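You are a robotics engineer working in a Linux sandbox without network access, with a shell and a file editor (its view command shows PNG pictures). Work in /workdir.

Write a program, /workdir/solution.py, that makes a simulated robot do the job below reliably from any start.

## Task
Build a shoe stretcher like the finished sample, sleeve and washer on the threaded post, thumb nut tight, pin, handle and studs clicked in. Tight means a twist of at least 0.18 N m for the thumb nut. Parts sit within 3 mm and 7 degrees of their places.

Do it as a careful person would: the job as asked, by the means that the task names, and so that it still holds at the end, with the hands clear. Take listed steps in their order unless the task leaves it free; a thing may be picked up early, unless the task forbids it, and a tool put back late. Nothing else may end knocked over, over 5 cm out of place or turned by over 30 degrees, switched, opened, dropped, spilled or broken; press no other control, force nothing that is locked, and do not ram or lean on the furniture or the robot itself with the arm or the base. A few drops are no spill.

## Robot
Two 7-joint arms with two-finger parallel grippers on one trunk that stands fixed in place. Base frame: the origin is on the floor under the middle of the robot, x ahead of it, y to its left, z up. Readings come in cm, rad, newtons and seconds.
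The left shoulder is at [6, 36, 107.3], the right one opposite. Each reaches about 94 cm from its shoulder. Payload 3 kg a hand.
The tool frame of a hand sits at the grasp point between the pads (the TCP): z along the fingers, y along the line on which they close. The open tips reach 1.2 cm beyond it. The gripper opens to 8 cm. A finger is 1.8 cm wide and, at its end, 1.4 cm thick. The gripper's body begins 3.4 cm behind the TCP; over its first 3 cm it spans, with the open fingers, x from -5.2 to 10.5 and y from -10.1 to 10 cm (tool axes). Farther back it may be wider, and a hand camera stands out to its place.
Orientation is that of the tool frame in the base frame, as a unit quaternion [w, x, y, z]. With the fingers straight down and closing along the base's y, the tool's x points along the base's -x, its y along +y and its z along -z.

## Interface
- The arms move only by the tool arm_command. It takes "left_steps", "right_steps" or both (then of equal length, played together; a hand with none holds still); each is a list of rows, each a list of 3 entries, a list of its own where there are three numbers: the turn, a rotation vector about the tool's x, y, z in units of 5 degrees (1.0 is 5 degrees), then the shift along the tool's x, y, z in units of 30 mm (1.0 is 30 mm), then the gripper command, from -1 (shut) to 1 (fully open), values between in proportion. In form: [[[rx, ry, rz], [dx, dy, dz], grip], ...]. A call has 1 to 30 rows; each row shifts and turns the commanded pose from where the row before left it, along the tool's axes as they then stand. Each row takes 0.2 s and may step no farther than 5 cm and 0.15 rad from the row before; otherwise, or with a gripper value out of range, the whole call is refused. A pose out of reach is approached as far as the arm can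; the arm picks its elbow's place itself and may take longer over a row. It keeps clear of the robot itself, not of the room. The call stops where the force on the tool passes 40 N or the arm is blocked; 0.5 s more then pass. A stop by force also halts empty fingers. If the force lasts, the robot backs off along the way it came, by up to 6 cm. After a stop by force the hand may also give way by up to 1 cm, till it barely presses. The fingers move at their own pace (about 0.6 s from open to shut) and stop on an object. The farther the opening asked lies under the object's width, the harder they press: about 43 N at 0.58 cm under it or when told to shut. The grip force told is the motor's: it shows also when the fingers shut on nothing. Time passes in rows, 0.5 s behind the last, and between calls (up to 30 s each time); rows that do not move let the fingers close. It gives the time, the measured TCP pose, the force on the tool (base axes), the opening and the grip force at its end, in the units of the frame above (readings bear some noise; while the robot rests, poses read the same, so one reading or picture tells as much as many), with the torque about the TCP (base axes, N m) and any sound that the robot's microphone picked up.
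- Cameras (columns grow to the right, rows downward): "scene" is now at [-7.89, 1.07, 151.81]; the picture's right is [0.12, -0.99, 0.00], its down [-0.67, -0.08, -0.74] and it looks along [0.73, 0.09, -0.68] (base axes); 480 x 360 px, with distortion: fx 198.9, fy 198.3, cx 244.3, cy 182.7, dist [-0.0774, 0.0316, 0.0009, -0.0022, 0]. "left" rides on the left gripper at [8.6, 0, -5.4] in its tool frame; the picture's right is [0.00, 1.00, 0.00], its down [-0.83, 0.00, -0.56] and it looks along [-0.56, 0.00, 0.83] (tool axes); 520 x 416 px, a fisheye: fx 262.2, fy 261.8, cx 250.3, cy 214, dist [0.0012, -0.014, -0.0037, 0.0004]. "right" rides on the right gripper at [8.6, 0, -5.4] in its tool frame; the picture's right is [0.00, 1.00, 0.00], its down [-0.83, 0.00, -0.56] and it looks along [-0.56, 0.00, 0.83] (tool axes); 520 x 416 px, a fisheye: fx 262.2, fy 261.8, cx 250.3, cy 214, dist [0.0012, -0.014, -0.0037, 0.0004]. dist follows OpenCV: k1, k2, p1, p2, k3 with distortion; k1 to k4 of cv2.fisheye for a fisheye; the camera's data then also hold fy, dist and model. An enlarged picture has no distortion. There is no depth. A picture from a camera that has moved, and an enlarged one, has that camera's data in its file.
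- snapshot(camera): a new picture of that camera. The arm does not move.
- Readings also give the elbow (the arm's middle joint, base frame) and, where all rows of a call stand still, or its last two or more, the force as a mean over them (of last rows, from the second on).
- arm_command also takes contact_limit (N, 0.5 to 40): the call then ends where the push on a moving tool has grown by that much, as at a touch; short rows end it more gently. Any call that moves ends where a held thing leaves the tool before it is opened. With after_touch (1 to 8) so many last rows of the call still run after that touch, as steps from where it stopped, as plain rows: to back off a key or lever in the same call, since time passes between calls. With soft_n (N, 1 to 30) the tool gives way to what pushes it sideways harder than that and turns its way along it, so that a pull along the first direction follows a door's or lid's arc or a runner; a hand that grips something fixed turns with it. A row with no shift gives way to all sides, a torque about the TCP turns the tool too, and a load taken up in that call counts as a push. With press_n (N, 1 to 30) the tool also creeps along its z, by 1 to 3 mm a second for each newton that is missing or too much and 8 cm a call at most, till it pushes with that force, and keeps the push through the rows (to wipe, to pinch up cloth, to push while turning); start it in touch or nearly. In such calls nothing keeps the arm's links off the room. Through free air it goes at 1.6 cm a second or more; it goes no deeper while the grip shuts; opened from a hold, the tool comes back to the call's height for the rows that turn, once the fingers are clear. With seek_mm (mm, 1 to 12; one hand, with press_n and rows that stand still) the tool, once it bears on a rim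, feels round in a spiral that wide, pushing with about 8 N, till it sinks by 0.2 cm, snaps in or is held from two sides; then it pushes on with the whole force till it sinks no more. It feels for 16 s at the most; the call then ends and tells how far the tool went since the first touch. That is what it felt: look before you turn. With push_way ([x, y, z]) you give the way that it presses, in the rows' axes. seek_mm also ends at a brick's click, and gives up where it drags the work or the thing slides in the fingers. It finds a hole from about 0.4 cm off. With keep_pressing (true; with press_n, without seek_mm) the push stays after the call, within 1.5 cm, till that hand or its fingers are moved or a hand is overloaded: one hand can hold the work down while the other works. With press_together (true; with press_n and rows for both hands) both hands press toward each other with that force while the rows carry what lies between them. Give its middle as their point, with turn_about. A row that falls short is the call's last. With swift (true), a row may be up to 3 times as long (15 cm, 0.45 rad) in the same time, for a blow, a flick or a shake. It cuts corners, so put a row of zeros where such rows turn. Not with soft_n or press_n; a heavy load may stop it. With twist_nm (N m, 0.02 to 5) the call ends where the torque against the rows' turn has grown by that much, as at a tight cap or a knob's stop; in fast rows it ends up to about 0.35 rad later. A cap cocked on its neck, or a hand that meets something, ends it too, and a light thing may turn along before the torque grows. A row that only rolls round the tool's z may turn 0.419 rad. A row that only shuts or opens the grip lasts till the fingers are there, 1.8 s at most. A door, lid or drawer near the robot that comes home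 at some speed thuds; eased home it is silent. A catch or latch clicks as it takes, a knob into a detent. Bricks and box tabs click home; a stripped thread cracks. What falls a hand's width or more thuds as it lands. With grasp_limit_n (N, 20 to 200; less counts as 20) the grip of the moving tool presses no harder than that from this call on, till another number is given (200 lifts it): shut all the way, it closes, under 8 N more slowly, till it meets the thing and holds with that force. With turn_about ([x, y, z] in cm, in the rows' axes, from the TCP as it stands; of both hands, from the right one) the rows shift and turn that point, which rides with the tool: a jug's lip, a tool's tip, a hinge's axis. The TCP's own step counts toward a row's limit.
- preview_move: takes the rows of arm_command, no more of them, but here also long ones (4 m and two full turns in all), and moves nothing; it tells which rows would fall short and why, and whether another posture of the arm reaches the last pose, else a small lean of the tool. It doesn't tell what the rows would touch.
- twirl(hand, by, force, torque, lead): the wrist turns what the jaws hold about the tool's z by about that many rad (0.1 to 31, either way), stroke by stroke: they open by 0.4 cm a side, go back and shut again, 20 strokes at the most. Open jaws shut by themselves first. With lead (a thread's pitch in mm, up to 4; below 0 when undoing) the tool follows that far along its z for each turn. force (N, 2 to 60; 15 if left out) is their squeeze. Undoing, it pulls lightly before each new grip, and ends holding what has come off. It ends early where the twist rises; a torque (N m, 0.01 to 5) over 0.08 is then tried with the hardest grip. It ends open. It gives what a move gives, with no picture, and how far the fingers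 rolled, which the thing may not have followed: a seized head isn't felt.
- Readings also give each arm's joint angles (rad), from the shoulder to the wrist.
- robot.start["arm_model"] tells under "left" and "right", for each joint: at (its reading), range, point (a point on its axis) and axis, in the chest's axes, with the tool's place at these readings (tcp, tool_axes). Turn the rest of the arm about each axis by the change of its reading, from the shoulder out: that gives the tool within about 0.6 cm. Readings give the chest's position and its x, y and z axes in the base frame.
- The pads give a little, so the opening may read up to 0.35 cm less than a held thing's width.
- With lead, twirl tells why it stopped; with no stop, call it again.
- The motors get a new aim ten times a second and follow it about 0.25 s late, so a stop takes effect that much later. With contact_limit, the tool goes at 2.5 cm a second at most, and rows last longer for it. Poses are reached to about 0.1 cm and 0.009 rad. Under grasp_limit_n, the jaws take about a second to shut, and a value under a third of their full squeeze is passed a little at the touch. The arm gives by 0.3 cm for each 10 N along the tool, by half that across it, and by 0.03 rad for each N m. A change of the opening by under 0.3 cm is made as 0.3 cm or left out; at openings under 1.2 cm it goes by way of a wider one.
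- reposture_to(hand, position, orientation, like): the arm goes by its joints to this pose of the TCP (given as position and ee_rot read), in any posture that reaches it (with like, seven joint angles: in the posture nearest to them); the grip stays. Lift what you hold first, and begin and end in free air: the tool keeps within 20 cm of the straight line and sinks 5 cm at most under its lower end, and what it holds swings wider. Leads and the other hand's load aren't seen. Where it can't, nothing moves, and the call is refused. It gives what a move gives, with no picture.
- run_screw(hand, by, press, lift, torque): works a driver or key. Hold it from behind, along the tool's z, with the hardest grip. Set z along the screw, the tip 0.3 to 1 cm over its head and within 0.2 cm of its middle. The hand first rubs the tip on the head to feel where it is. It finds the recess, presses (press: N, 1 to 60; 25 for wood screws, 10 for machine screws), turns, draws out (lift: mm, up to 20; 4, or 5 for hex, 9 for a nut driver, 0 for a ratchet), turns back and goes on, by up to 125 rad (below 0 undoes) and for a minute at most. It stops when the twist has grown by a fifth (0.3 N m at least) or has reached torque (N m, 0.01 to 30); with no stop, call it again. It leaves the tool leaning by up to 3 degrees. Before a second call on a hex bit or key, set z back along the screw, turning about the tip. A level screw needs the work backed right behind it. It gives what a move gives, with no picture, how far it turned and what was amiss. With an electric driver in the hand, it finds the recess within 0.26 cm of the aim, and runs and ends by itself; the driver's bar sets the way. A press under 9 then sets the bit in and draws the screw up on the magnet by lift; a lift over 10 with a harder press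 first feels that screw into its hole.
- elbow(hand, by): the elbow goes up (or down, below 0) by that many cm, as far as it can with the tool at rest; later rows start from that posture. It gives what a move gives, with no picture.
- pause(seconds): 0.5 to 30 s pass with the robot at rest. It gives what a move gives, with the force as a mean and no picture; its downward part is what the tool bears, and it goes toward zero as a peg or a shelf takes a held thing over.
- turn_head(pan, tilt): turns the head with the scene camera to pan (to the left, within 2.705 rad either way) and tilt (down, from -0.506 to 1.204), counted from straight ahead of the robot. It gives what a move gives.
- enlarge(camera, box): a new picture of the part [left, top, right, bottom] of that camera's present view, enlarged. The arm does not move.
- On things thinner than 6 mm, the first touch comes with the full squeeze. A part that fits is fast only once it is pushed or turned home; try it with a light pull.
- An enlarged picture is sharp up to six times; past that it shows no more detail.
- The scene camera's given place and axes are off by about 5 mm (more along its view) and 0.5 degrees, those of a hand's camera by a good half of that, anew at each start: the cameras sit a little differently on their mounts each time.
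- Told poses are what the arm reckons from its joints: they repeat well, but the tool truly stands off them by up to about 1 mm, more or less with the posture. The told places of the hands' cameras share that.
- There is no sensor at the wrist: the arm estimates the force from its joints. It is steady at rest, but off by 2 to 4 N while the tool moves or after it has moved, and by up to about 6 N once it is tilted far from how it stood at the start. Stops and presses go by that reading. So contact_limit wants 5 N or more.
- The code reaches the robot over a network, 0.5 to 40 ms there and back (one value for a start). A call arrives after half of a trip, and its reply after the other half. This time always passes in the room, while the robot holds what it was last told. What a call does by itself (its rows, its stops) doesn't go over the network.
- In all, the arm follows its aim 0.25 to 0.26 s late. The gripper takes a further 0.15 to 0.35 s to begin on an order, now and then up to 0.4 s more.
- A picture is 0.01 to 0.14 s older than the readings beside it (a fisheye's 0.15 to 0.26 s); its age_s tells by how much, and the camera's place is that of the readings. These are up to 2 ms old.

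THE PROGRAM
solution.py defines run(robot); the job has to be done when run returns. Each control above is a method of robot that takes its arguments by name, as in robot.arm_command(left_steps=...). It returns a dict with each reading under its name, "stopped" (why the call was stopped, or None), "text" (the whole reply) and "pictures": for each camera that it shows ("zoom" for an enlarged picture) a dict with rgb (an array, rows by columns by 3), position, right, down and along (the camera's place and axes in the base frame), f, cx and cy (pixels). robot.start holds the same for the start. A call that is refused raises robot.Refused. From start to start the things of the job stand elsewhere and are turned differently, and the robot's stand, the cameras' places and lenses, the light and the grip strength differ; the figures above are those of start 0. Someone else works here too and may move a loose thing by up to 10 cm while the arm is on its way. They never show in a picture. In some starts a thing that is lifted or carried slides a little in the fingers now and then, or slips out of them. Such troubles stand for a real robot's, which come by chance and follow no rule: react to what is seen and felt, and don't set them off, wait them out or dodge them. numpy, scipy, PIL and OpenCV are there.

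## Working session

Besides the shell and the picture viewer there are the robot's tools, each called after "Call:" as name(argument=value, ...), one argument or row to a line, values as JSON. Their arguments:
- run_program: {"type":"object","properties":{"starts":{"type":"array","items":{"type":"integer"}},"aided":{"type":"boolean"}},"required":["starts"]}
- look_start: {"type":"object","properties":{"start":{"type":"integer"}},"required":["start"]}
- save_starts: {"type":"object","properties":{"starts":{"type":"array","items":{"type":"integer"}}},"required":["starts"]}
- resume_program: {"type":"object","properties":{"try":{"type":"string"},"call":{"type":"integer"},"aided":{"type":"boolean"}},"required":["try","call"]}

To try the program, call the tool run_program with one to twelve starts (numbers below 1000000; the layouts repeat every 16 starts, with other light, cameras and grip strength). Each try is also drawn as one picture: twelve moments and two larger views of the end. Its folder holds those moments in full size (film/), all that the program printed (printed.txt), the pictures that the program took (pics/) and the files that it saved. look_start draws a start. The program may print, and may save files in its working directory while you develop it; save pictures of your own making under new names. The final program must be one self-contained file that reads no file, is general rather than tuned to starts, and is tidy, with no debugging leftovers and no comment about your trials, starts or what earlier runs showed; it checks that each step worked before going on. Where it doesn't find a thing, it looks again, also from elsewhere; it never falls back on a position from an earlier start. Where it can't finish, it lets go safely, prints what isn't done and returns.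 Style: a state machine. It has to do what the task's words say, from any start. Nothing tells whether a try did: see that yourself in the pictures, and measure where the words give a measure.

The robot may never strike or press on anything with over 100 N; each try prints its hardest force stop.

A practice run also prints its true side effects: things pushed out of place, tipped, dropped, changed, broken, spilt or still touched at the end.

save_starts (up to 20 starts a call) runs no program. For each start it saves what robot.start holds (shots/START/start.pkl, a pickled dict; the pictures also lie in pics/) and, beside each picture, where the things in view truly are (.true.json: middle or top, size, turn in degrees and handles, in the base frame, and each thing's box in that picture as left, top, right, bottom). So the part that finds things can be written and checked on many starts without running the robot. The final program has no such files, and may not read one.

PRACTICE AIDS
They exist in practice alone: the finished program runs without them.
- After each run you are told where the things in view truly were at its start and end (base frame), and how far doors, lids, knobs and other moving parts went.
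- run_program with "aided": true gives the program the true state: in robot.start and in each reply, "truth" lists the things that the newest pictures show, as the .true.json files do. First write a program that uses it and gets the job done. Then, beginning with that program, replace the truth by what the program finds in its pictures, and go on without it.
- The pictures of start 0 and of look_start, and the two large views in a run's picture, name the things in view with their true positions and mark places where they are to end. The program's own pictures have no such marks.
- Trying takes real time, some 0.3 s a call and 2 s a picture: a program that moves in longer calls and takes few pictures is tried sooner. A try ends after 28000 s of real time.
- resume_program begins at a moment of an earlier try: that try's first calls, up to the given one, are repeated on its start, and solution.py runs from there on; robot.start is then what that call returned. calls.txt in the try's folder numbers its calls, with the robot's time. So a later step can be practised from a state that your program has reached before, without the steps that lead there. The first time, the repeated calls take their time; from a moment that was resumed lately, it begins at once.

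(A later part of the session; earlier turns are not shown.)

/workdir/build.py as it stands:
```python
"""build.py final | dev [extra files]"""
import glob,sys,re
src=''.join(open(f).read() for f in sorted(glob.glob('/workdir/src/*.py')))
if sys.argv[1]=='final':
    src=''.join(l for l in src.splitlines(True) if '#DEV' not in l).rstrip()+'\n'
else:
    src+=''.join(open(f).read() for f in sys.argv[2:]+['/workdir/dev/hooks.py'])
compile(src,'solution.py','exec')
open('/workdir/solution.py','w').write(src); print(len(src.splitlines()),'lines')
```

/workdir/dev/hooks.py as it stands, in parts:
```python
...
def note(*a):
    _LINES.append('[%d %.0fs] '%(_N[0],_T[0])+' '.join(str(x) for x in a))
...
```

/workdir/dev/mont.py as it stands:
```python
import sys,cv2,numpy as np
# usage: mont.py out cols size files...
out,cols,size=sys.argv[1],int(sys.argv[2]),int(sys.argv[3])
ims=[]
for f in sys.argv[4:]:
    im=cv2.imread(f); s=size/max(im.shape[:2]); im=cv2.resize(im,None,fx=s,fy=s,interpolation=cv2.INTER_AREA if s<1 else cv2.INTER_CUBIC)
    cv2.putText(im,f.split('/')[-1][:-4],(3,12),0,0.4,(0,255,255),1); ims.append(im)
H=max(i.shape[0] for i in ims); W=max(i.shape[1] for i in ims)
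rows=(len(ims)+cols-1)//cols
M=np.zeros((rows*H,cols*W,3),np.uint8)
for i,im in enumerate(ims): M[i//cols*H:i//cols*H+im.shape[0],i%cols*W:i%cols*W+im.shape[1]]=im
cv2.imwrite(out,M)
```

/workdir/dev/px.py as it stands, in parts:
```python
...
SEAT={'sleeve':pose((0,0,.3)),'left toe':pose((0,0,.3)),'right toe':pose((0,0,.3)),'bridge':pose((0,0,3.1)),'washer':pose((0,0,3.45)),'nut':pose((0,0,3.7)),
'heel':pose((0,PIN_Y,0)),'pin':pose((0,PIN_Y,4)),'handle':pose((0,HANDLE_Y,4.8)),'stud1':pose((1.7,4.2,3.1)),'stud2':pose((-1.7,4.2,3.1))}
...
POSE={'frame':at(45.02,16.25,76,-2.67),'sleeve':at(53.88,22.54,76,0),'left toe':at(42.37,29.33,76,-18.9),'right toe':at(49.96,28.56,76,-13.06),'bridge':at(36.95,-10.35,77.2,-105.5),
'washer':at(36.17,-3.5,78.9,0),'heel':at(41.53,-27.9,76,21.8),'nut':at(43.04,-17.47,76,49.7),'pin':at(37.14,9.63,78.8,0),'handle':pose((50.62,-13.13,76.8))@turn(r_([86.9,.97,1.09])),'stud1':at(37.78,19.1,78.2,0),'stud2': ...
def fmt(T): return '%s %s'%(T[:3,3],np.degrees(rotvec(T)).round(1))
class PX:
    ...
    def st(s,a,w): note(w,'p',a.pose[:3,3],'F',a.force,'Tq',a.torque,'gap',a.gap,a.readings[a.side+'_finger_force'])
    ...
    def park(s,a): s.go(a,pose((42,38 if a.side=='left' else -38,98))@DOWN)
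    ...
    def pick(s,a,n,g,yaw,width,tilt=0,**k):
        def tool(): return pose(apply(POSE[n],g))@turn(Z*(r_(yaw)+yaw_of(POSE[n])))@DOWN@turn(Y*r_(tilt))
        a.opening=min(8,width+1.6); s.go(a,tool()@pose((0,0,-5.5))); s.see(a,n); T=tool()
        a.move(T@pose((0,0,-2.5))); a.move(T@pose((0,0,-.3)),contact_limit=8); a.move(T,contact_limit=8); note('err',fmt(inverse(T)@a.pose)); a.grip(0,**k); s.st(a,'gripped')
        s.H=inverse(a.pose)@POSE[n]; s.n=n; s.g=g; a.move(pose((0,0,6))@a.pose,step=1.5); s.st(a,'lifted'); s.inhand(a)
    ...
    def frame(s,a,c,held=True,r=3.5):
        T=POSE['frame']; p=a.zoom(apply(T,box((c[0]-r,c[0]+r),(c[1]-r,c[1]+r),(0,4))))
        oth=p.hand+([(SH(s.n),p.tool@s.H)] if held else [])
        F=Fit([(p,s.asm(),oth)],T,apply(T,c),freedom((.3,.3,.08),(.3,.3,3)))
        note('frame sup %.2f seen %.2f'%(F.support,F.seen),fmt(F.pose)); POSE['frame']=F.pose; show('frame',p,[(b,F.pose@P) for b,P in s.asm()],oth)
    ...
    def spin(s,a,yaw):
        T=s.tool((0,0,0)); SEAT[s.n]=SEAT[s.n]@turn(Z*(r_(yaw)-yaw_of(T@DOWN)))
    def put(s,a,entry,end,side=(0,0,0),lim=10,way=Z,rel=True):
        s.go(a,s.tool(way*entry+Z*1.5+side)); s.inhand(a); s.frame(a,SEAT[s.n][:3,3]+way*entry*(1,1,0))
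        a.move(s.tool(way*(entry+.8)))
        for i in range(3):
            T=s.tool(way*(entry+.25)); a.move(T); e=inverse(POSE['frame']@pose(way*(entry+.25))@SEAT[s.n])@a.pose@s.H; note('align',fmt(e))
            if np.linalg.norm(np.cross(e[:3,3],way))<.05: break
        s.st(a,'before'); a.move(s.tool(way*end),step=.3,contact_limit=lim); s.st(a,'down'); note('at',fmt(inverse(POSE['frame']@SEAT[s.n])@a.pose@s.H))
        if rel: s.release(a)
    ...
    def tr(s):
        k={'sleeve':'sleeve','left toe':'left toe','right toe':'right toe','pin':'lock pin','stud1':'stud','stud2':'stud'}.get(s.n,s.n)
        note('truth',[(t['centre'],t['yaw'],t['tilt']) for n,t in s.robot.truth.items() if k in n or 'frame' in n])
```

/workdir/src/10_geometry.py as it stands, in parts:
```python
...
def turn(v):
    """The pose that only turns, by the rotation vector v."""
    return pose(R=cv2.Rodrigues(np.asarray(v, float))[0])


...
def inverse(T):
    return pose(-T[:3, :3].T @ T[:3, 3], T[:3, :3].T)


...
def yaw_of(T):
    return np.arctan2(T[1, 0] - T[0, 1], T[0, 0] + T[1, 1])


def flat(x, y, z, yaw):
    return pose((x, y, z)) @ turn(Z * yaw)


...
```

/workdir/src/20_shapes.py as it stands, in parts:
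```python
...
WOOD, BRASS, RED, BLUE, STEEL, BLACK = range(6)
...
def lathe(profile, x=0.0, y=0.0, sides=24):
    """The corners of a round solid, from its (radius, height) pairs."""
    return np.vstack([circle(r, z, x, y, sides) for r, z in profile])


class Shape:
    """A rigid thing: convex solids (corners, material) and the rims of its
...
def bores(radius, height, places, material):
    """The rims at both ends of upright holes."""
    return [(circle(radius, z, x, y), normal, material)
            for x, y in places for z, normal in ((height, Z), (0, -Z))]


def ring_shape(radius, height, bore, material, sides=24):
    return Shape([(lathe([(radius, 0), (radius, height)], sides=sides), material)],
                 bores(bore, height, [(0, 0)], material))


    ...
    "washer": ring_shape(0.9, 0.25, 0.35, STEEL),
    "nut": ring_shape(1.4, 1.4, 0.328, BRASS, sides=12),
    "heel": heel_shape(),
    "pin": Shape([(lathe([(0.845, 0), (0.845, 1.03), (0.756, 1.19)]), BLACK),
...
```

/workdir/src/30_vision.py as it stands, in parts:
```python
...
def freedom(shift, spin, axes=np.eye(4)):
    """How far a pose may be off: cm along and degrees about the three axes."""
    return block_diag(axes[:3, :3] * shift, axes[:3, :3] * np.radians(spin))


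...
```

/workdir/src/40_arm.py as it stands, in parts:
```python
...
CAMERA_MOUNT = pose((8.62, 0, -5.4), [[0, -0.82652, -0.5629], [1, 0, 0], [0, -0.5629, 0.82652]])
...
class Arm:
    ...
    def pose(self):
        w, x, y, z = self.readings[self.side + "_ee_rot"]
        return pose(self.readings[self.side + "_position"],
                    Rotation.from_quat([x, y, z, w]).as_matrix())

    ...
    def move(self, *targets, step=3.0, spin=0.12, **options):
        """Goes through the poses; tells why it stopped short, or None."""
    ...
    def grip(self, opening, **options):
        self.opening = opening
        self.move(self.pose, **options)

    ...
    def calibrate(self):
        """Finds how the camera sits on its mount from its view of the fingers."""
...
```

```bash
cd /workdir && cat dev/hooks.py dev/core.py dev/px.py dev/px1.py; cat runs/009_start5/notes.txt
```

```text
import pickle, time, traceback
np.set_printoptions(precision=2, suppress=True, linewidth=200)
_LOG=[]; _N=[0]; _T=[0]; _LINES=[]
def note(*a):
    _LINES.append('[%d %.0fs] '%(_N[0],_T[0])+' '.join(str(x) for x in a))
def show(name,pic,bodies,others=()):
    im=pic.rgb[...,::-1].astype(np.uint8).copy()
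    if bodies:
        for u in Outline(pic,bodies,others,spacing=4).pixels:
            x,y=np.round(u).astype(int); im[y,x]=(0,255,0)
    cv2.imwrite('o_%03d_%s.png'%(_N[0],name.replace(' ','')),im)
class Spy:
    def __init__(s,r): s.r=r; s.start=r.start; s.Refused=r.Refused; s.truth={}; s.keep(r.start); _LOG.append(('start',{},s.pack(r.start)))
    def keep(s,o):
        for t in o.get('truth',[]): s.truth[t['name']]=t
    def pack(s,o): return dict(o,pictures={c:dict(p,rgb=cv2.imencode('.png',p['rgb'])[1]) for c,p in o.get('pictures',{}).items()})
    def __getattr__(s,n):
        def f(**k):
            _N[0]+=1
            try: o=getattr(s.r,n)(**k)
            except s.Refused as e: note('REFUSED',n,e); _LOG.append((n,k,str(e))); raise
            _LOG.append((n,k,s.pack(o))); s.keep(o); _T[0]=o.get('time',_T[0])
            if n not in('enlarge','snapshot','preview_move'):
                x=[l for l in o['text'].split('\n') if not l.startswith(('time','left_','right_','chest','head')) and 'joints allow' not in l]
                if x: note('  >',n,' | '.join(x))
            return o
        return f
_run=run
def run(robot):
    t=time.time()
    try: _run(Spy(robot))
    except Exception: note(traceback.format_exc()); print(traceback.format_exc())
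    note('real %.0f s, cpu %.0f s'%(time.time()-t,time.process_time()))
    open('notes.txt','w').write('\n'.join(_LINES)+'\n'); pickle.dump(_LOG,open('log.pkl','wb')); print(_LINES[-1])
import glob,pickle,json,sys,os,time
for _f in sorted(glob.glob('/workdir/src/*.py')): exec(compile(open(_f).read(),_f,'exec'))
def draw(pic,bodies,others=(),im=None,k=1,col=(0,255,0)):
    if im is None: im=cv2.resize(pic.rgb[...,::-1].astype(np.uint8),None,fx=k,fy=k,interpolation=cv2.INTER_CUBIC)
    o=Outline(pic,bodies,others,spacing=4/k)
    for u in o.pixels:
        x,y=np.round((u+0.5)*k-0.5).astype(int); im[y,x]=col
        if k>1: im[y:y+2,x:x+2]=col
    return im
def tile(ims,cols,size,out='/workdir/pics/m.png'):
    ims=[cv2.resize(i,None,fx=size/max(i.shape[:2]),fy=size/max(i.shape[:2]),interpolation=cv2.INTER_AREA) for i in ims]
    H=max(i.shape[0] for i in ims); W=max(i.shape[1] for i in ims)
    M=np.zeros(((len(ims)+cols-1)//cols*H,cols*W,3),np.uint8)
    for i,im in enumerate(ims): M[i//cols*H:i//cols*H+im.shape[0],i%cols*W:i%cols*W+im.shape[1]]=im
    cv2.imwrite(out,M)
np.set_printoptions(precision=3,suppress=True,linewidth=170)
r_=np.radians
SEAT={'sleeve':pose((0,0,.3)),'left toe':pose((0,0,.3)),'right toe':pose((0,0,.3)),'bridge':pose((0,0,3.1)),'washer':pose((0,0,3.45)),'nut':pose((0,0,3.7)),
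'heel':pose((0,PIN_Y,0)),'pin':pose((0,PIN_Y,4)),'handle':pose((0,HANDLE_Y,4.8)),'stud1':pose((1.7,4.2,3.1)),'stud2':pose((-1.7,4.2,3.1))}
def SH(n): return SHAPES[n.rstrip('12')]
def at(x,y,z,yaw): return flat(x,y,z,r_(yaw))
POSE={'frame':at(45.02,16.25,76,-2.67),'sleeve':at(53.88,22.54,76,0),'left toe':at(42.37,29.33,76,-18.9),'right toe':at(49.96,28.56,76,-13.06),'bridge':at(36.95,-10.35,77.2,-105.5),
'washer':at(36.17,-3.5,78.9,0),'heel':at(41.53,-27.9,76,21.8),'nut':at(43.04,-17.47,76,49.7),'pin':at(37.14,9.63,78.8,0),'handle':pose((50.62,-13.13,76.8))@turn(r_([86.9,.97,1.09])),'stud1':at(37.78,19.1,78.2,0),'stud2':at(37.48,14.42,78.2,0)}
def fmt(T): return '%s %s'%(T[:3,3],np.degrees(rotvec(T)).round(1))
class PX:
    def __init__(s,robot,done=()):
        rd=dict(robot.start); s.robot=robot; s.L=Arm(robot,'left',rd); s.R=Arm(robot,'right',rd); s.done=list(done)
    def st(s,a,w): note(w,'p',a.pose[:3,3],'F',a.force,'Tq',a.torque,'gap',a.gap,a.readings[a.side+'_finger_force'])
    def go(s,a,T):
        up=lambda P: pose((*P[:2,3],max(P[2,3],88)),P[:3,:3])
        A,B=up(a.pose),up(T); M=pose((A[:3,3]+B[:3,3])/2)@turn(Z*(yaw_of(A@DOWN)+yaw_of(B@DOWN))/2)@DOWN
        a.move(*([A,M,B,T] if apart(A,B)[1]>1.5 else [A,B,T])); a.move(T)
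    def park(s,a): s.go(a,pose((42,38 if a.side=='left' else -38,98))@DOWN)
    def asm(s): return [(SHAPES['frame'],np.eye(4))]+[(SH(n),SEAT[n]) for n in s.done]
    def see(s,a,n):
        sh,T=SH(n),POSE[n]; p=a.zoom(apply(T,sh.corners),14)
        F=Fit([(p,[(sh,np.eye(4))],p.hand+[(SHAPES['peg block'],at(36.95,7.7,76,-94))])],T,apply(T,sh.middle),freedom((.3,.3,.07),(.3,.3,4)))
        note('see',n,'sup %.2f'%F.support,fmt(inverse(T)@F.pose)); POSE[n]=F.pose; show('see_'+n,p,[(sh,F.pose)],p.hand)
    def pick(s,a,n,g,yaw,width,tilt=0,**k):
        def tool(): return pose(apply(POSE[n],g))@turn(Z*(r_(yaw)+yaw_of(POSE[n])))@DOWN@turn(Y*r_(tilt))
        a.opening=min(8,width+1.6); s.go(a,tool()@pose((0,0,-5.5))); s.see(a,n); T=tool()
        a.move(T@pose((0,0,-2.5))); a.move(T@pose((0,0,-.3)),contact_limit=8); a.move(T,contact_limit=8); note('err',fmt(inverse(T)@a.pose)); a.grip(0,**k); s.st(a,'gripped')
        s.H=inverse(a.pose)@POSE[n]; s.n=n; s.g=g; a.move(pose((0,0,6))@a.pose,step=1.5); s.st(a,'lifted'); s.inhand(a)
    def inhand(s,a):
        sh=SH(s.n); p=a.zoom(apply(a.pose@s.H,sh.corners),12); T=p.tool@s.H
        F=Fit([(p,[(sh,np.eye(4))],p.hand)],T,apply(p.tool,(0,0,.7)),freedom((.15,.06,.1),(1,3,1.5),p.tool))
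        H=inverse(p.tool)@F.pose; D=pose((0,0,-.7))@H@inverse(s.H)@pose((0,0,.7)); note('inhand',s.n,'sup %.2f seen %.2f'%(F.support,F.seen),'change',fmt(D)); s.H=H; show('hand_'+s.n,p,[(sh,F.pose)],p.hand)
    def frame(s,a,c,held=True,r=3.5):
        T=POSE['frame']; p=a.zoom(apply(T,box((c[0]-r,c[0]+r),(c[1]-r,c[1]+r),(0,4))))
        oth=p.hand+([(SH(s.n),p.tool@s.H)] if held else [])
        F=Fit([(p,s.asm(),oth)],T,apply(T,c),freedom((.3,.3,.08),(.3,.3,3)))
        note('frame sup %.2f seen %.2f'%(F.support,F.seen),fmt(F.pose)); POSE['frame']=F.pose; show('frame',p,[(b,F.pose@P) for b,P in s.asm()],oth)
    def tool(s,off): return POSE['frame']@pose(off)@SEAT[s.n]@inverse(s.H)
    def spin(s,a,yaw):
        T=s.tool((0,0,0)); SEAT[s.n]=SEAT[s.n]@turn(Z*(r_(yaw)-yaw_of(T@DOWN)))
    def put(s,a,entry,end,side=(0,0,0),lim=10,way=Z,rel=True):
        s.go(a,s.tool(way*entry+Z*1.5+side)); s.inhand(a); s.frame(a,SEAT[s.n][:3,3]+way*entry*(1,1,0))
        a.move(s.tool(way*(entry+.8)))
        for i in range(3):
            T=s.tool(way*(entry+.25)); a.move(T); e=inverse(POSE['frame']@pose(way*(entry+.25))@SEAT[s.n])@a.pose@s.H; note('align',fmt(e))
            if np.linalg.norm(np.cross(e[:3,3],way))<.05: break
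        s.st(a,'before'); a.move(s.tool(way*end),step=.3,contact_limit=lim); s.st(a,'down'); note('at',fmt(inverse(POSE['frame']@SEAT[s.n])@a.pose@s.H))
        if rel: s.release(a)
    def release(s,a):
        a.grip(a.gap+.9); a.move(a.pose@pose((0,0,-6)),step=1.5); s.done.append(s.n); s.frame(a,SEAT[s.n][:3,3],False,4.5); s.tr()
    def tr(s):
        k={'sleeve':'sleeve','left toe':'left toe','right toe':'right toe','pin':'lock pin','stud1':'stud','stud2':'stud'}.get(s.n,s.n)
        note('truth',[(t['centre'],t['yaw'],t['tilt']) for n,t in s.robot.truth.items() if k in n or 'frame' in n])
def run(robot):
    s=PX(robot); L,R=s.L,s.R
    L.calibrate(); R.calibrate(); s.park(R)
    s.pick(L,'sleeve',(0,0,2.7),0,1.4); s.spin(L,-2); s.put(L,4.55,.3)
    s.pick(L,'right toe',(2.0,2.9,2.4),-86,2.9); s.put(L,3.45,0.05,(2.5,0,0))
    s.pick(L,'left toe',(-1.9,2.9,3.25),-94,2.9); s.put(L,3.45,0.85,(-2.5,0,0))
    s.park(L)
    s.pick(R,'bridge',(0,0,.9),90,5.4); s.put(R,1.75,.3)
    s.pick(R,'washer',(0,0,.85),-4,1.8); s.spin(R,0); s.put(R,1.4,.3)
    s.pick(R,'nut',(0,0,1.45),-45,2.7); s.spin(R,60); s.put(R,1.15,0.3,lim=6,rel=False)
    for i in range(3):
        R.call('twirl',hand='right',by=3.14,force=15,torque=0.25,lead=1.0); s.st(R,'twirled'); R.zoom(apply(POSE['frame'],box((-3,3),(-3,3),(2,6)))); s.tr()
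[6 3s] calibrate left 0.89 [ 8.61  0.02 -5.52]
[12 5s] calibrate right 0.93 [ 8.63 -0.19 -5.43]
[17 12s] see sleeve sup 1.00 [-0.07 -0.03 -0.02] [-0.  -0.1  0.5]
[20 15s] err [-0.    0.01 -0.05] [-0.1 -0.1  0.1]
[21 16s] gripped p [53.82 22.52 78.72] F [-1.3 -1.1  0.8] Tq [ 0.11 -0.18 -0.04] gap 1.24 36.9
[22 18s] lifted p [53.78 22.59 84.72] F [-0.7  0.   0. ] Tq [-0.06 -0.2   0.02] gap 1.24 37.0
[23 18s] inhand sleeve sup 1.00 seen 0.65 change [0.01 0.01 0.06] [ 0.5  0.3 -0.7]
[26 21s] inhand sleeve sup 1.00 seen 0.65 change [ 0.02  0.   -0.02] [-0.  -0.1 -0.8]
[27 21s] frame sup 0.92 seen 0.57 [45.02 16.34 75.8 ] [-0.1  0.2 -2.7]
[29 23s] align [-0.03  0.04  0.07] [ 0.3 -0.2  0. ]
[29 23s] before p [45.04 16.36 83.76] F [-1.1  0.3  1.2] Tq [-0.03 -0.16 -0.05] gap 1.24 37.1
[30 26s] down p [45.   16.32 79.05] F [-1.7 -0.8  0.3] Tq [ 0.07 -0.22 -0.11] gap 1.24 37.1
[30 26s] at [-0.07 -0.01  0.16] [-0.2  0.3 -0.1]
[33 29s] frame sup 0.88 seen 0.65 [45.11 16.36 75.79] [ 0.1  0.3 -3.2]
[33 29s] truth [([44.6, 9.3, 78.4], -3.0, 0), ([45.0, 16.2, 77.6], -73.0, 0)]
[36 34s] see right toe sup 0.99 [-0.11  0.04 -0.08] [-0.1 -0.  -0.1]
[39 37s] err [-0.06 -0.01 -0.04] [ 0.2 -0.1 -0.1]
[40 39s] gripped p [52.54 30.96 78.37] F [-0.3  0.2  2.8] Tq [-0.21 -0.1  -0.16] gap 2.78 37.2
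[41 40s] lifted p [52.48 31.01 84.36] F [-2.  -0.9  0.5] Tq [ 0.07 -0.12 -0.07] gap 2.78 36.8
[42 40s] inhand right toe sup 0.92 seen 0.90 change [ 0.03  0.05 -0.03] [ 0.6 -0.1 -0.2]
[45 44s] inhand right toe sup 0.90 seen 0.90 change [-0.  0.  0.] [-0.  0. -0.]
[46 44s] frame sup 0.79 seen 0.47 [44.95 16.22 75.84] [ 0.  -0.2 -3.6]
[48 46s] align [ 0.02  0.05 -0.04] [ 0.1  0.2 -0.3]
[49 46s] align [ 0.08 -0.01  0.05] [-0.1 -0.2  0.4]
[50 47s] align [-0.1   0.03 -0.04] [-0.2 -0.3 -0.4]
[50 47s] before p [47.04 18.96 82.23] F [-0.6 -0.4 -0.1] Tq [ 0.05 -0.09 -0.09] gap 2.78 37.1
[51 50s] down p [47.16 18.89 78.66] F [-2.  -0.4  3.3] Tq [-0.06 -0.18 -0.1 ] gap 2.78 37.0
[51 50s] at [ 0.02 -0.04  0.08] [0.2 0.3 0.1]
[54 53s] frame sup 0.82 seen 0.82 [44.9  16.33 76.24] [ 0.4  0.1 -3.2]
[54 53s] truth [([44.6, 9.2, 78.4], -3.0, 0), ([47.0, 20.1, 77.7], -3.0, 0)]
[57 56s] see left toe sup 1.00 [-0.09  0.04 -0.07] [-0.1  0.1 -0.1]
[60 59s] err [ 0.03  0.03 -0.  ] [ 0.2  0.1 -0.1]
[61 60s] gripped p [41.5  32.77 79.42] F [-3.2  0.2  6.3] Tq [-0.08 -0.12 -0.12] gap 2.46 37.3
[62 61s]   > arm_command stopped in row 3 (left hand): the held thing left the tool; the commanded pose is now the measured one
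[62 61s] lifted p [41.45 32.77 82.5 ] F [-1.1 -0.9  0.1] Tq [ 0.07 -0.09 -0.16] gap 0.0 27.2
[63 61s] inhand left toe sup 0.14 seen 0.66 change [0.18 0.01 0.01] [-0.8 -2.6 -1.4]
[66 64s] inhand left toe sup 0.27 seen 0.71 change [-0.15  0.02 -0.01] [-1.3 -7.9 -2.6]
[67 64s] frame sup 0.71 seen 0.67 [44.91 16.26 76.06] [ 0.6 -0.1 -3. ]
[69 66s] align [ 0.   -0.02  0.06] [-0.5  0.  -0. ]
[69 66s] before p [43.17 19.05 83.61] F [-1.4 -0.7  2.1] Tq [-0.08 -0.29 -0.06] gap 0.0 26.4
[70 69s] down p [43.14 19.04 80.81] F [-2.  -0.2  1.1] Tq [-0.06 -0.25 -0.09] gap 0.0 26.4
[70 69s] at [-0.04 -0.03  0.93] [0.  0.1 0.1]
[73 72s] frame sup 0.54 seen 0.60 [44.87 16.15 76.16] [ 0.4 -0.4 -3.5]
[73 72s] truth [([44.6, 9.2, 78.4], -3.0, 0), ([40.9, 34.4, 77.4], -34.0, 0)]
[78 81s] see bridge sup 0.99 [ 0.08  0.04 -0.05] [-0.3  0.  -0. ]
[80 84s]   > arm_command stopped in row 1 (right hand): the force on the tool changed by as much as was asked; the commanded pose now lies on the row's line, as far along as the tool got
[81 85s]   > arm_command stopped in row 1 (right hand): the force on the tool changed by as much as was asked; the commanded pose now lies on the row's line, as far along as the tool got
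[81 85s] err [-0.01  0.07 -1.32] [-0.2  0.   0.1]
[82 86s] gripped p [ 36.95 -10.42  79.38] F [ 0.9 -2.   0.1] Tq [ 0.13  0.04 -0.14] gap 0.0 27.8
[83 87s] lifted p [ 36.91 -10.5   85.37] F [ 0.7 -2.  -2.6] Tq [ 0.18  0.01 -0.22] gap 0.0 28.3
[84 87s] inhand bridge sup 0.09 seen 0.74 change [-0.04  0.08  0.09] [-0.4 -0.1 -0.5]
[87 93s] inhand bridge sup 0.13 seen 0.83 change [0.23 0.1  0.09] [-0.2  1.6 -0.9]
[88 93s] frame sup 0.58 seen 0.54 [45.01 16.09 75.99] [ 0.4 -0.6 -3.6]
[90 94s] align [-0.02  0.04 -0.02] [ 0.2 -0.2 -0. ]
[90 94s] before p [45.07 16.2  83.49] F [ 1.  -1.1  1.1] Tq [-0.01  0.04  0.01] gap 0.0 28.4
[91 96s] down p [45.19 16.07 82.02] F [ 1.  -1.8  4.8] Tq [-0.07  0.27  0.14] gap 0.0 28.9
[91 96s] at [ 0.07 -0.09  0.52] [0.1 0.2 0. ]
[94 99s] frame sup 0.52 seen 0.78 [44.85 16.17 76.03] [ 0.2 -0.3 -2.9]
[94 99s] truth [([44.5, 9.2, 78.4], -2.0, 0), ([36.9, -10.5, 77.4], -105.0, 0)]
[97 104s] see washer sup 0.11 [-0.17  0.14 -0.01] [-0.   0.  -0.5]
[99 107s]   > arm_command stopped in row 1 (right hand): the force on the tool changed by as much as was asked; the commanded pose now lies on the row's line, as far along as the tool got
[100 108s]   > arm_command stopped in row 1 (right hand): the force on the tool changed by as much as was asked; the commanded pose now lies on the row's line, as far along as the tool got
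[100 108s] err [-0.01  0.01 -0.58] [-0.  -0.2 -0.2]
[101 109s] gripped p [36.01 -3.35 80.31] F [ 0.  -0.6 -1.1] Tq [-0.05 -0.02 -0.04] gap 0.0 29.0
[102 110s] lifted p [36.02 -3.43 86.27] F [ 0.2 -0.5 -1.7] Tq [-0.02  0.05 -0.01] gap 0.0 28.5
[103 110s] inhand washer sup 0.00 seen 0.00 change [-0.32  0.02 -0.15] [-0.6  1.2  1. ]
[106 114s] inhand washer sup 0.00 seen 0.00 change [-0.  0.  0.] [ 0. -0. -0.]
[107 114s] frame sup 0.51 seen 0.51 [44.94 16.14 75.91] [ 0.  -0.5 -3.2]
[109 116s] align [-0.11  0.07 -0.04] [0.1 0.2 0. ]
[110 116s] align [-0.03 -0.02  0.09] [0.1 0.2 0. ]
[110 116s] before p [44.53 16.12 82.35] F [-1.1 -0.9 -1.8] Tq [ 0.11 -0.05 -0.08] gap 0.0 28.7
[111 118s]   > arm_command stopped in row 4 (right hand): the force on the tool changed by as much as was asked; the commanded pose now lies on the row's line, as far along as the tool got
[111 118s] down p [44.69 16.22 82.  ] F [-0.3 -0.8 -1. ] Tq [ 0.01 -0.03 -0.08] gap 0.0 28.7
[111 118s] at [0.14 0.07 1.39] [ 0.1 -0.3  0. ]
[114 120s] frame sup 0.46 seen 0.63 [44.9  16.08 75.8 ] [-0.2 -0.5 -3.1]
[114 120s] truth [([44.5, 9.2, 78.4], -2.0, 0), ([36.0, -3.6, 78.6], -95.0, 23)]
[117 125s] see nut sup 0.77 [-0.07 -0.06  0.01] [-0.  -0.1 -0.1]
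[120 128s] err [0.02 0.05 0.03] [-0.   0.1 -0.1]
[121 129s] gripped p [ 43.02 -17.51  77.41] F [ 0.3 -1.3  0.3] Tq [ 0.06 -0.02 -0.06] gap 2.7 37.0
[122 131s] lifted p [ 42.98 -17.56  83.48] F [ 0.3 -2.3 -1.1] Tq [ 0.13  0.04 -0.15] gap 2.7 36.9
[123 131s] inhand nut sup 0.73 seen 0.72 change [0.02 0.06 0.05] [-0.1  0.1 -0.1]
[126 135s] inhand nut sup 0.77 seen 0.72 change [-0.01  0.    0.  ] [ 0. -0.  0.]
[127 135s] frame sup 0.44 seen 0.59 [44.88 16.13 75.94] [ 0.1 -0.6 -2.8]
[129 137s] align [0.05 0.02 0.03] [-0.4  0.  -0. ]
[130 138s] align [-0.04  0.   -0.  ] [ 0.1 -0.1 -0. ]
[130 138s] before p [44.82 16.08 82.49] F [-0.7 -0.5 -1. ] Tq [ 0.01 -0.11 -0.05] gap 2.7 37.1
[131 140s]   > arm_command stopped in row 4 (right hand): the force on the tool changed by as much as was asked; the commanded pose now lies on the row's line, as far along as the tool got
[131 140s] down p [44.92 16.13 81.73] F [-2.3 -1.9  0.4] Tq [ 0.11 -0.13  0.01] gap 2.7 36.9
[131 140s] at [-0.01 -0.1   0.64] [ 0.2 -0.3 -0. ]
[132 157s]   > twirl fingers rolled: 3.142 | strokes: 3
[132 157s] twirled p [44.62 15.96 81.68] F [ 2.5 -0.8 -1.3] Tq [0.16 0.19 0.01] gap 4.24 0.0
[133 157s] truth [([43.4, 8.9, 78.4], -9.0, 0), ([44.5, 15.8, 80.9], -75.0, 0)]
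[134 175s]   > twirl fingers rolled: 3.142 | strokes: 3
[134 175s] twirled p [44.56 15.94 81.63] F [ 2.9 -1.5 -1. ] Tq [ 0.07  0.3  -0.02] gap 4.24 0.1
[135 175s] truth [([42.9, 9.3, 78.4], -14.0, 0), ([44.6, 16.1, 80.9], 105.0, 0)]
[136 193s]   > twirl fingers rolled: 3.142 | strokes: 3
[136 193s] twirled p [44.54 15.98 81.58] F [ 1.7 -2.4 -0.6] Tq [ 0.23  0.21 -0.14] gap 4.24 0.0
[137 193s] truth [([42.4, 9.3, 78.4], -18.0, 0), ([44.5, 15.9, 80.8], -75.0, 0)]
[137 193s] real 305 s, cpu 8 s
```

```bash
cd /workdir/runs/009_start5 && python3 ../../dev/mont.py /workdir/pics/m.png 4 400 o_027_frame.png o_033_frame.png o_046_frame.png o_054_frame.png o_078_see_bridge.png o_097_see_washer.png o_117_see_nut.png o_123_hand_nut.png; cat calls.txt | sed -n 76,84p | cut -c1-400
```

```text
76 80.5 s arm_command
77 81.3 s arm_command
78 81.3 s enlarge
79 82.4 s arm_command
80 83.7 s arm_command
81 84.7 s arm_command
82 86.0 s arm_command
83 87.3 s arm_command
84 87.3 s enlarge
```

View /workdir/pics/m.png

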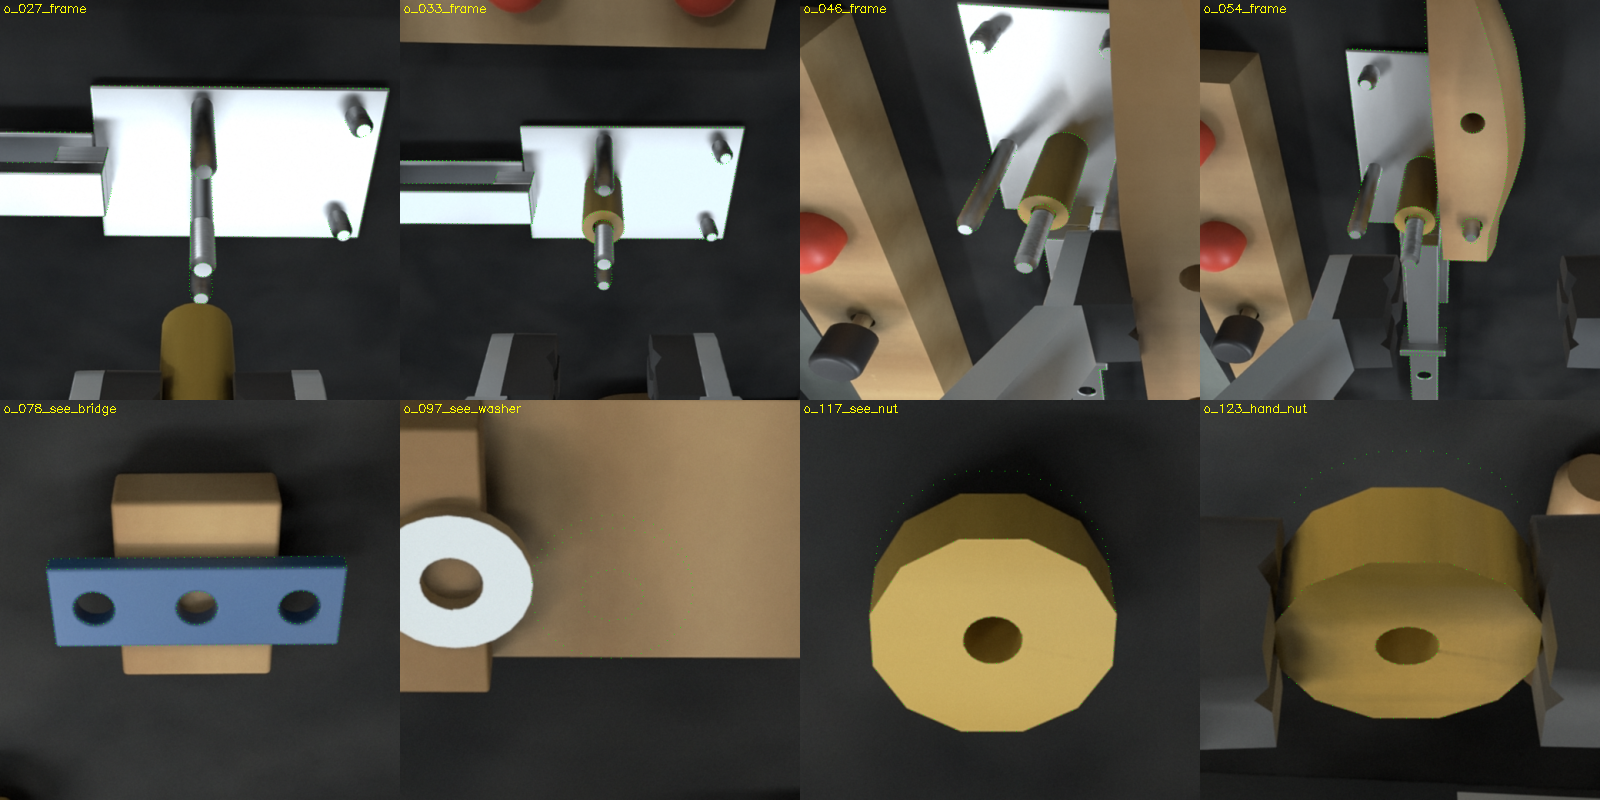

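View /workdir/start0/pics/000_scene.png

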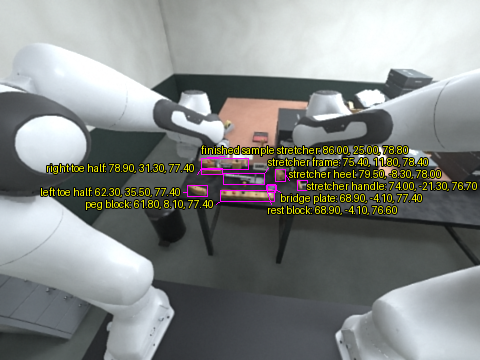

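View /workdir/runs/009_start5/film.png

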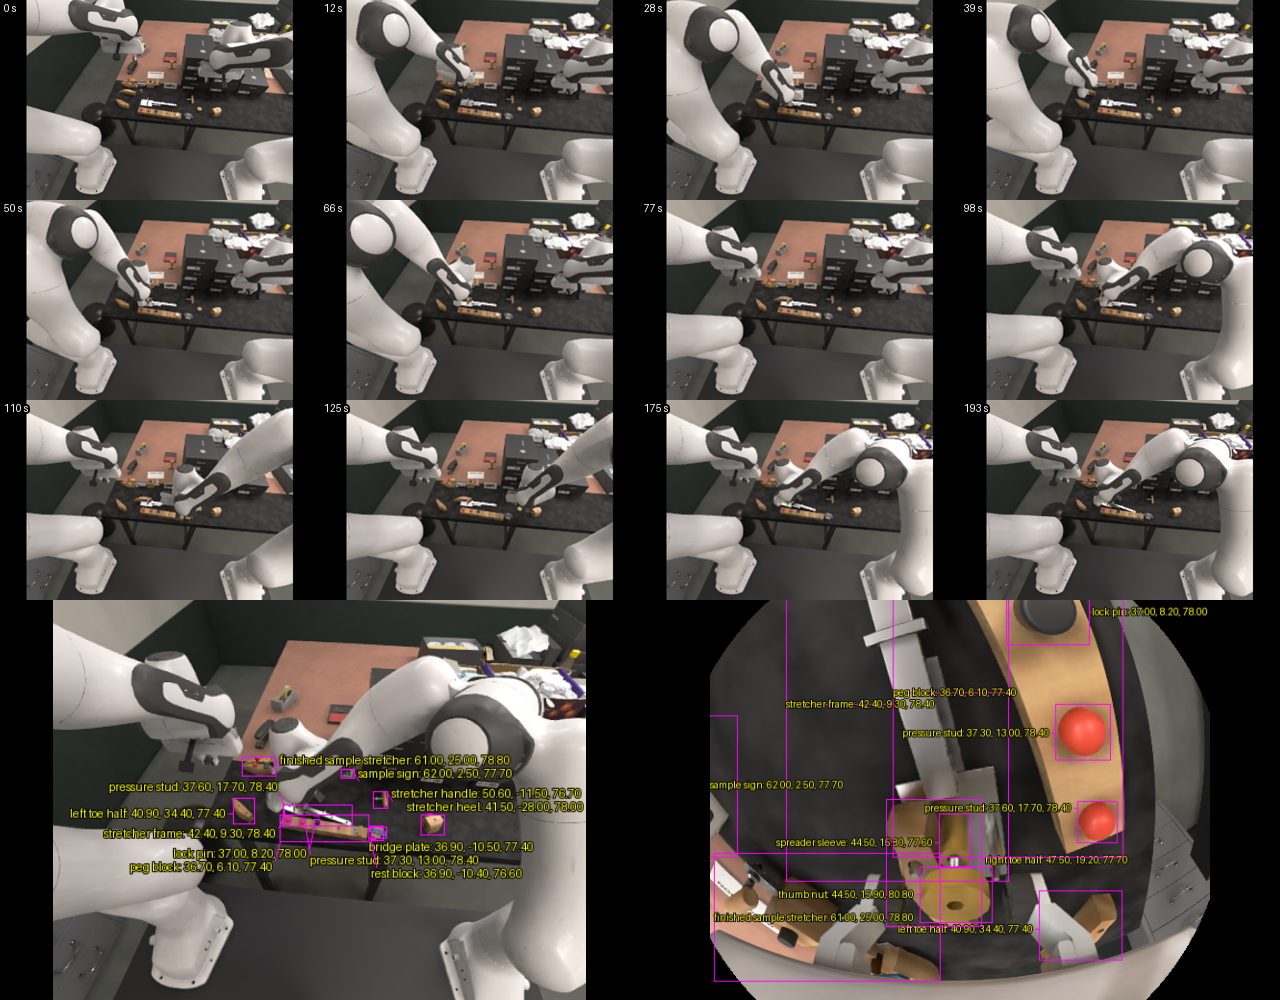

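```bash
cd /workdir
python3 - <<'E'
import re
p='/workdir/src/20_shapes.py'; s=open(p).read()
s=s.replace('''    "nut": ring_shape(1.4, 1.4, 0.328, BRASS, sides=12),
''','''    "nut": Shape([(lathe([(1.4, 0.5), (1.4, 1.4)], sides=12), BRASS),
                  (lathe([(0.7, 0), (0.7, 0.5)]), BRASS)], bores(0.328, 1.4, [(0, 0)], BRASS)),
''').replace('def ring_shape(radius, height, bore, material, sides=24):','def ring_shape(radius, height, bore, material):').replace('(radius, height)], sides=sides), material)','(radius, height)]), material)')
open(p,'w').write(s)
p='/workdir/dev/px.py'; s=open(p).read()
s=s.replace("T=POSE['frame']; p=a.zoom","T=POSE['frame']; T=flat(*T[:2,3],76,yaw_of(T)); p=a.zoom").replace("freedom((.3,.3,.08),(.3,.3,3))","freedom((.4,.4,.03),(.1,.1,4))")
open(p,'w').write(s)
E
cat > dev/px2.py <<'E'
def run(robot):
    s=PX(robot,['sleeve','right toe']); L,R=s.L,s.R
    L.mount=pose((8.61,.02,-5.52),CAMERA_MOUNT[:3,:3]); L.move(pose((0,0,5))@L.pose); L.calibrate(); R.calibrate()
    s.pick(L,'left toe',(-1.95,-1.7,2.8),-92,2.1); s.put(L,3.45,0.05,(-2.5,0,0),rel=False); L.grip(L.gap+.5); s.st(L,'open'); L.move(L.pose@pose((0,0,-6)),step=1.5); s.done.append(s.n); s.frame(L,(0,0,0),False,4.5); s.tr()
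    s.park(L)
    s.pick(R,'bridge',(0,0,1.25),180,1.8); s.spin(R,-3) if 0 else None; SEAT['bridge']=SEAT['bridge']@turn(Z*np.pi); s.put(R,1.75,.1)
    s.pick(R,'washer',(0,0,.95),-4,1.8); s.spin(R,0); s.put(R,1.4,.3)
    s.pick(R,'nut',(0,0,1.45),-45,2.7); s.spin(R,120); s.put(R,1.15,0.3,lim=6,rel=False)
    for i in range(4):
        T=R.pose; R.opening=0
        R.move(T@turn(Z*1.05),T@turn(Z*2.1),spin=.3,press_n=8,twist_nm=.25); s.st(R,'turned'); note(fmt(inverse(T)@R.pose))
        R.grip(3.8); R.move(pose(R.pose[:3,3],T[:3,:3]),spin=.14); s.frame(R,(0,0,2),False,4.5); s.tr(); R.grip(0); s.st(R,'regrip')
E
python3 build.py dev dev/px.py dev/px2.py
```

```text
707 lines
```

Call:
resume_program(
  try="009_start5",
  call=54,
  aided=true,
)

```text
start 5: the program ran to its end; ended at 181 s after 108 calls; force stops 0; side effects: ss block on the floor; ss pin on the floor; ss plug0 is still touched; picture: runs/010_start5/film.png
truly, at the start (base frame, cm): stretcher frame middle [44.6, 9.3, 78.4], turned -3.0 degrees; spreader sleeve middle [53.8, 22.5, 77.3], turned -74.0 degrees; left toe half middle [41.9, 33.8, 77.4], turned -19.0 degrees; right toe half middle [52.6, 32.1, 77.4], turned -13.0 degrees; bridge plate middle [36.9, -10.4, 77.4], turned -105.0 degrees; washer middle [36.1, -3.5, 79.0], turned -94.0 degrees; stretcher heel middle [41.5, -28.0, 78.0], turned 22.0 degrees; thumb nut middle [43.0, -17.5, 76.7], turned 50.0 degrees; lock pin middle [37.1, 9.7, 78.0], turned -94.0 degrees; stretcher handle middle [50.6, -11.5, 76.7], turned 1.0 degrees; pressure stud middle [37.8, 19.1, 78.4], turned -94.0 degrees; pressure stud middle [37.4, 14.4, 78.4], turned -94.0 degrees; rest block middle [36.9, -10.4, 76.6], turned -105.0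 degrees; shoe box lid middle [75.1, -14.9, 99.8], turned -90.0 degrees; empty size 38 shoe box middle [75.1, -14.9, 98.3], turned -90.0 degrees; finished sample stretcher middle [61.0, 25.0, 78.8], turned 0.0 degrees
truly, at the end (base frame, cm): stretcher frame middle [46.0, 11.7, 78.4], turned 11.0 degrees; spreader sleeve middle [44.5, 18.4, 77.6], turned -58.0 degrees; left toe half middle [41.9, 22.1, 77.7], turned 13.0 degrees; right toe half middle [45.6, 22.8, 77.7], turned 11.0 degrees; bridge plate middle [44.5, 18.5, 79.3], turned -167.0 degrees; washer middle [44.5, 18.5, 79.6], turned -133.0 degrees; stretcher heel middle [41.5, -28.0, 78.0], turned 22.0 degrees; thumb nut middle [47.5, -25.1, 76.7], turned 51.0 degrees; lock pin middle [22.7, 31.0, 0.7], turned -131.0 degrees; stretcher handle middle [50.6, -11.5, 76.7], turned 1.0 degrees; pressure stud middle [11.9, 5.7, 14.9], turned -155.0 degrees; pressure stud middle [4.6, 21.6, 5.5], turned -125.0 degrees; finished sample stretcher middle [61.0, 25.0, 78.8], turned 0.0 degrees; sample sign middle [62.0, 2.5, 77.7], turned -90.0 degrees; rest block middle [37.0, -10.4, 76.6], turned -105.0 degrees; inspection card middle [73.0, 15.0, 76.1], turned -86.0 degrees
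truly, parts that move: stapler arm turns from 0 (shut) to 9 (open) degrees: -0 at the start, -0 to -0 on the way, -0 at the end
[108 182s] real 256 s, cpu 8 s
```

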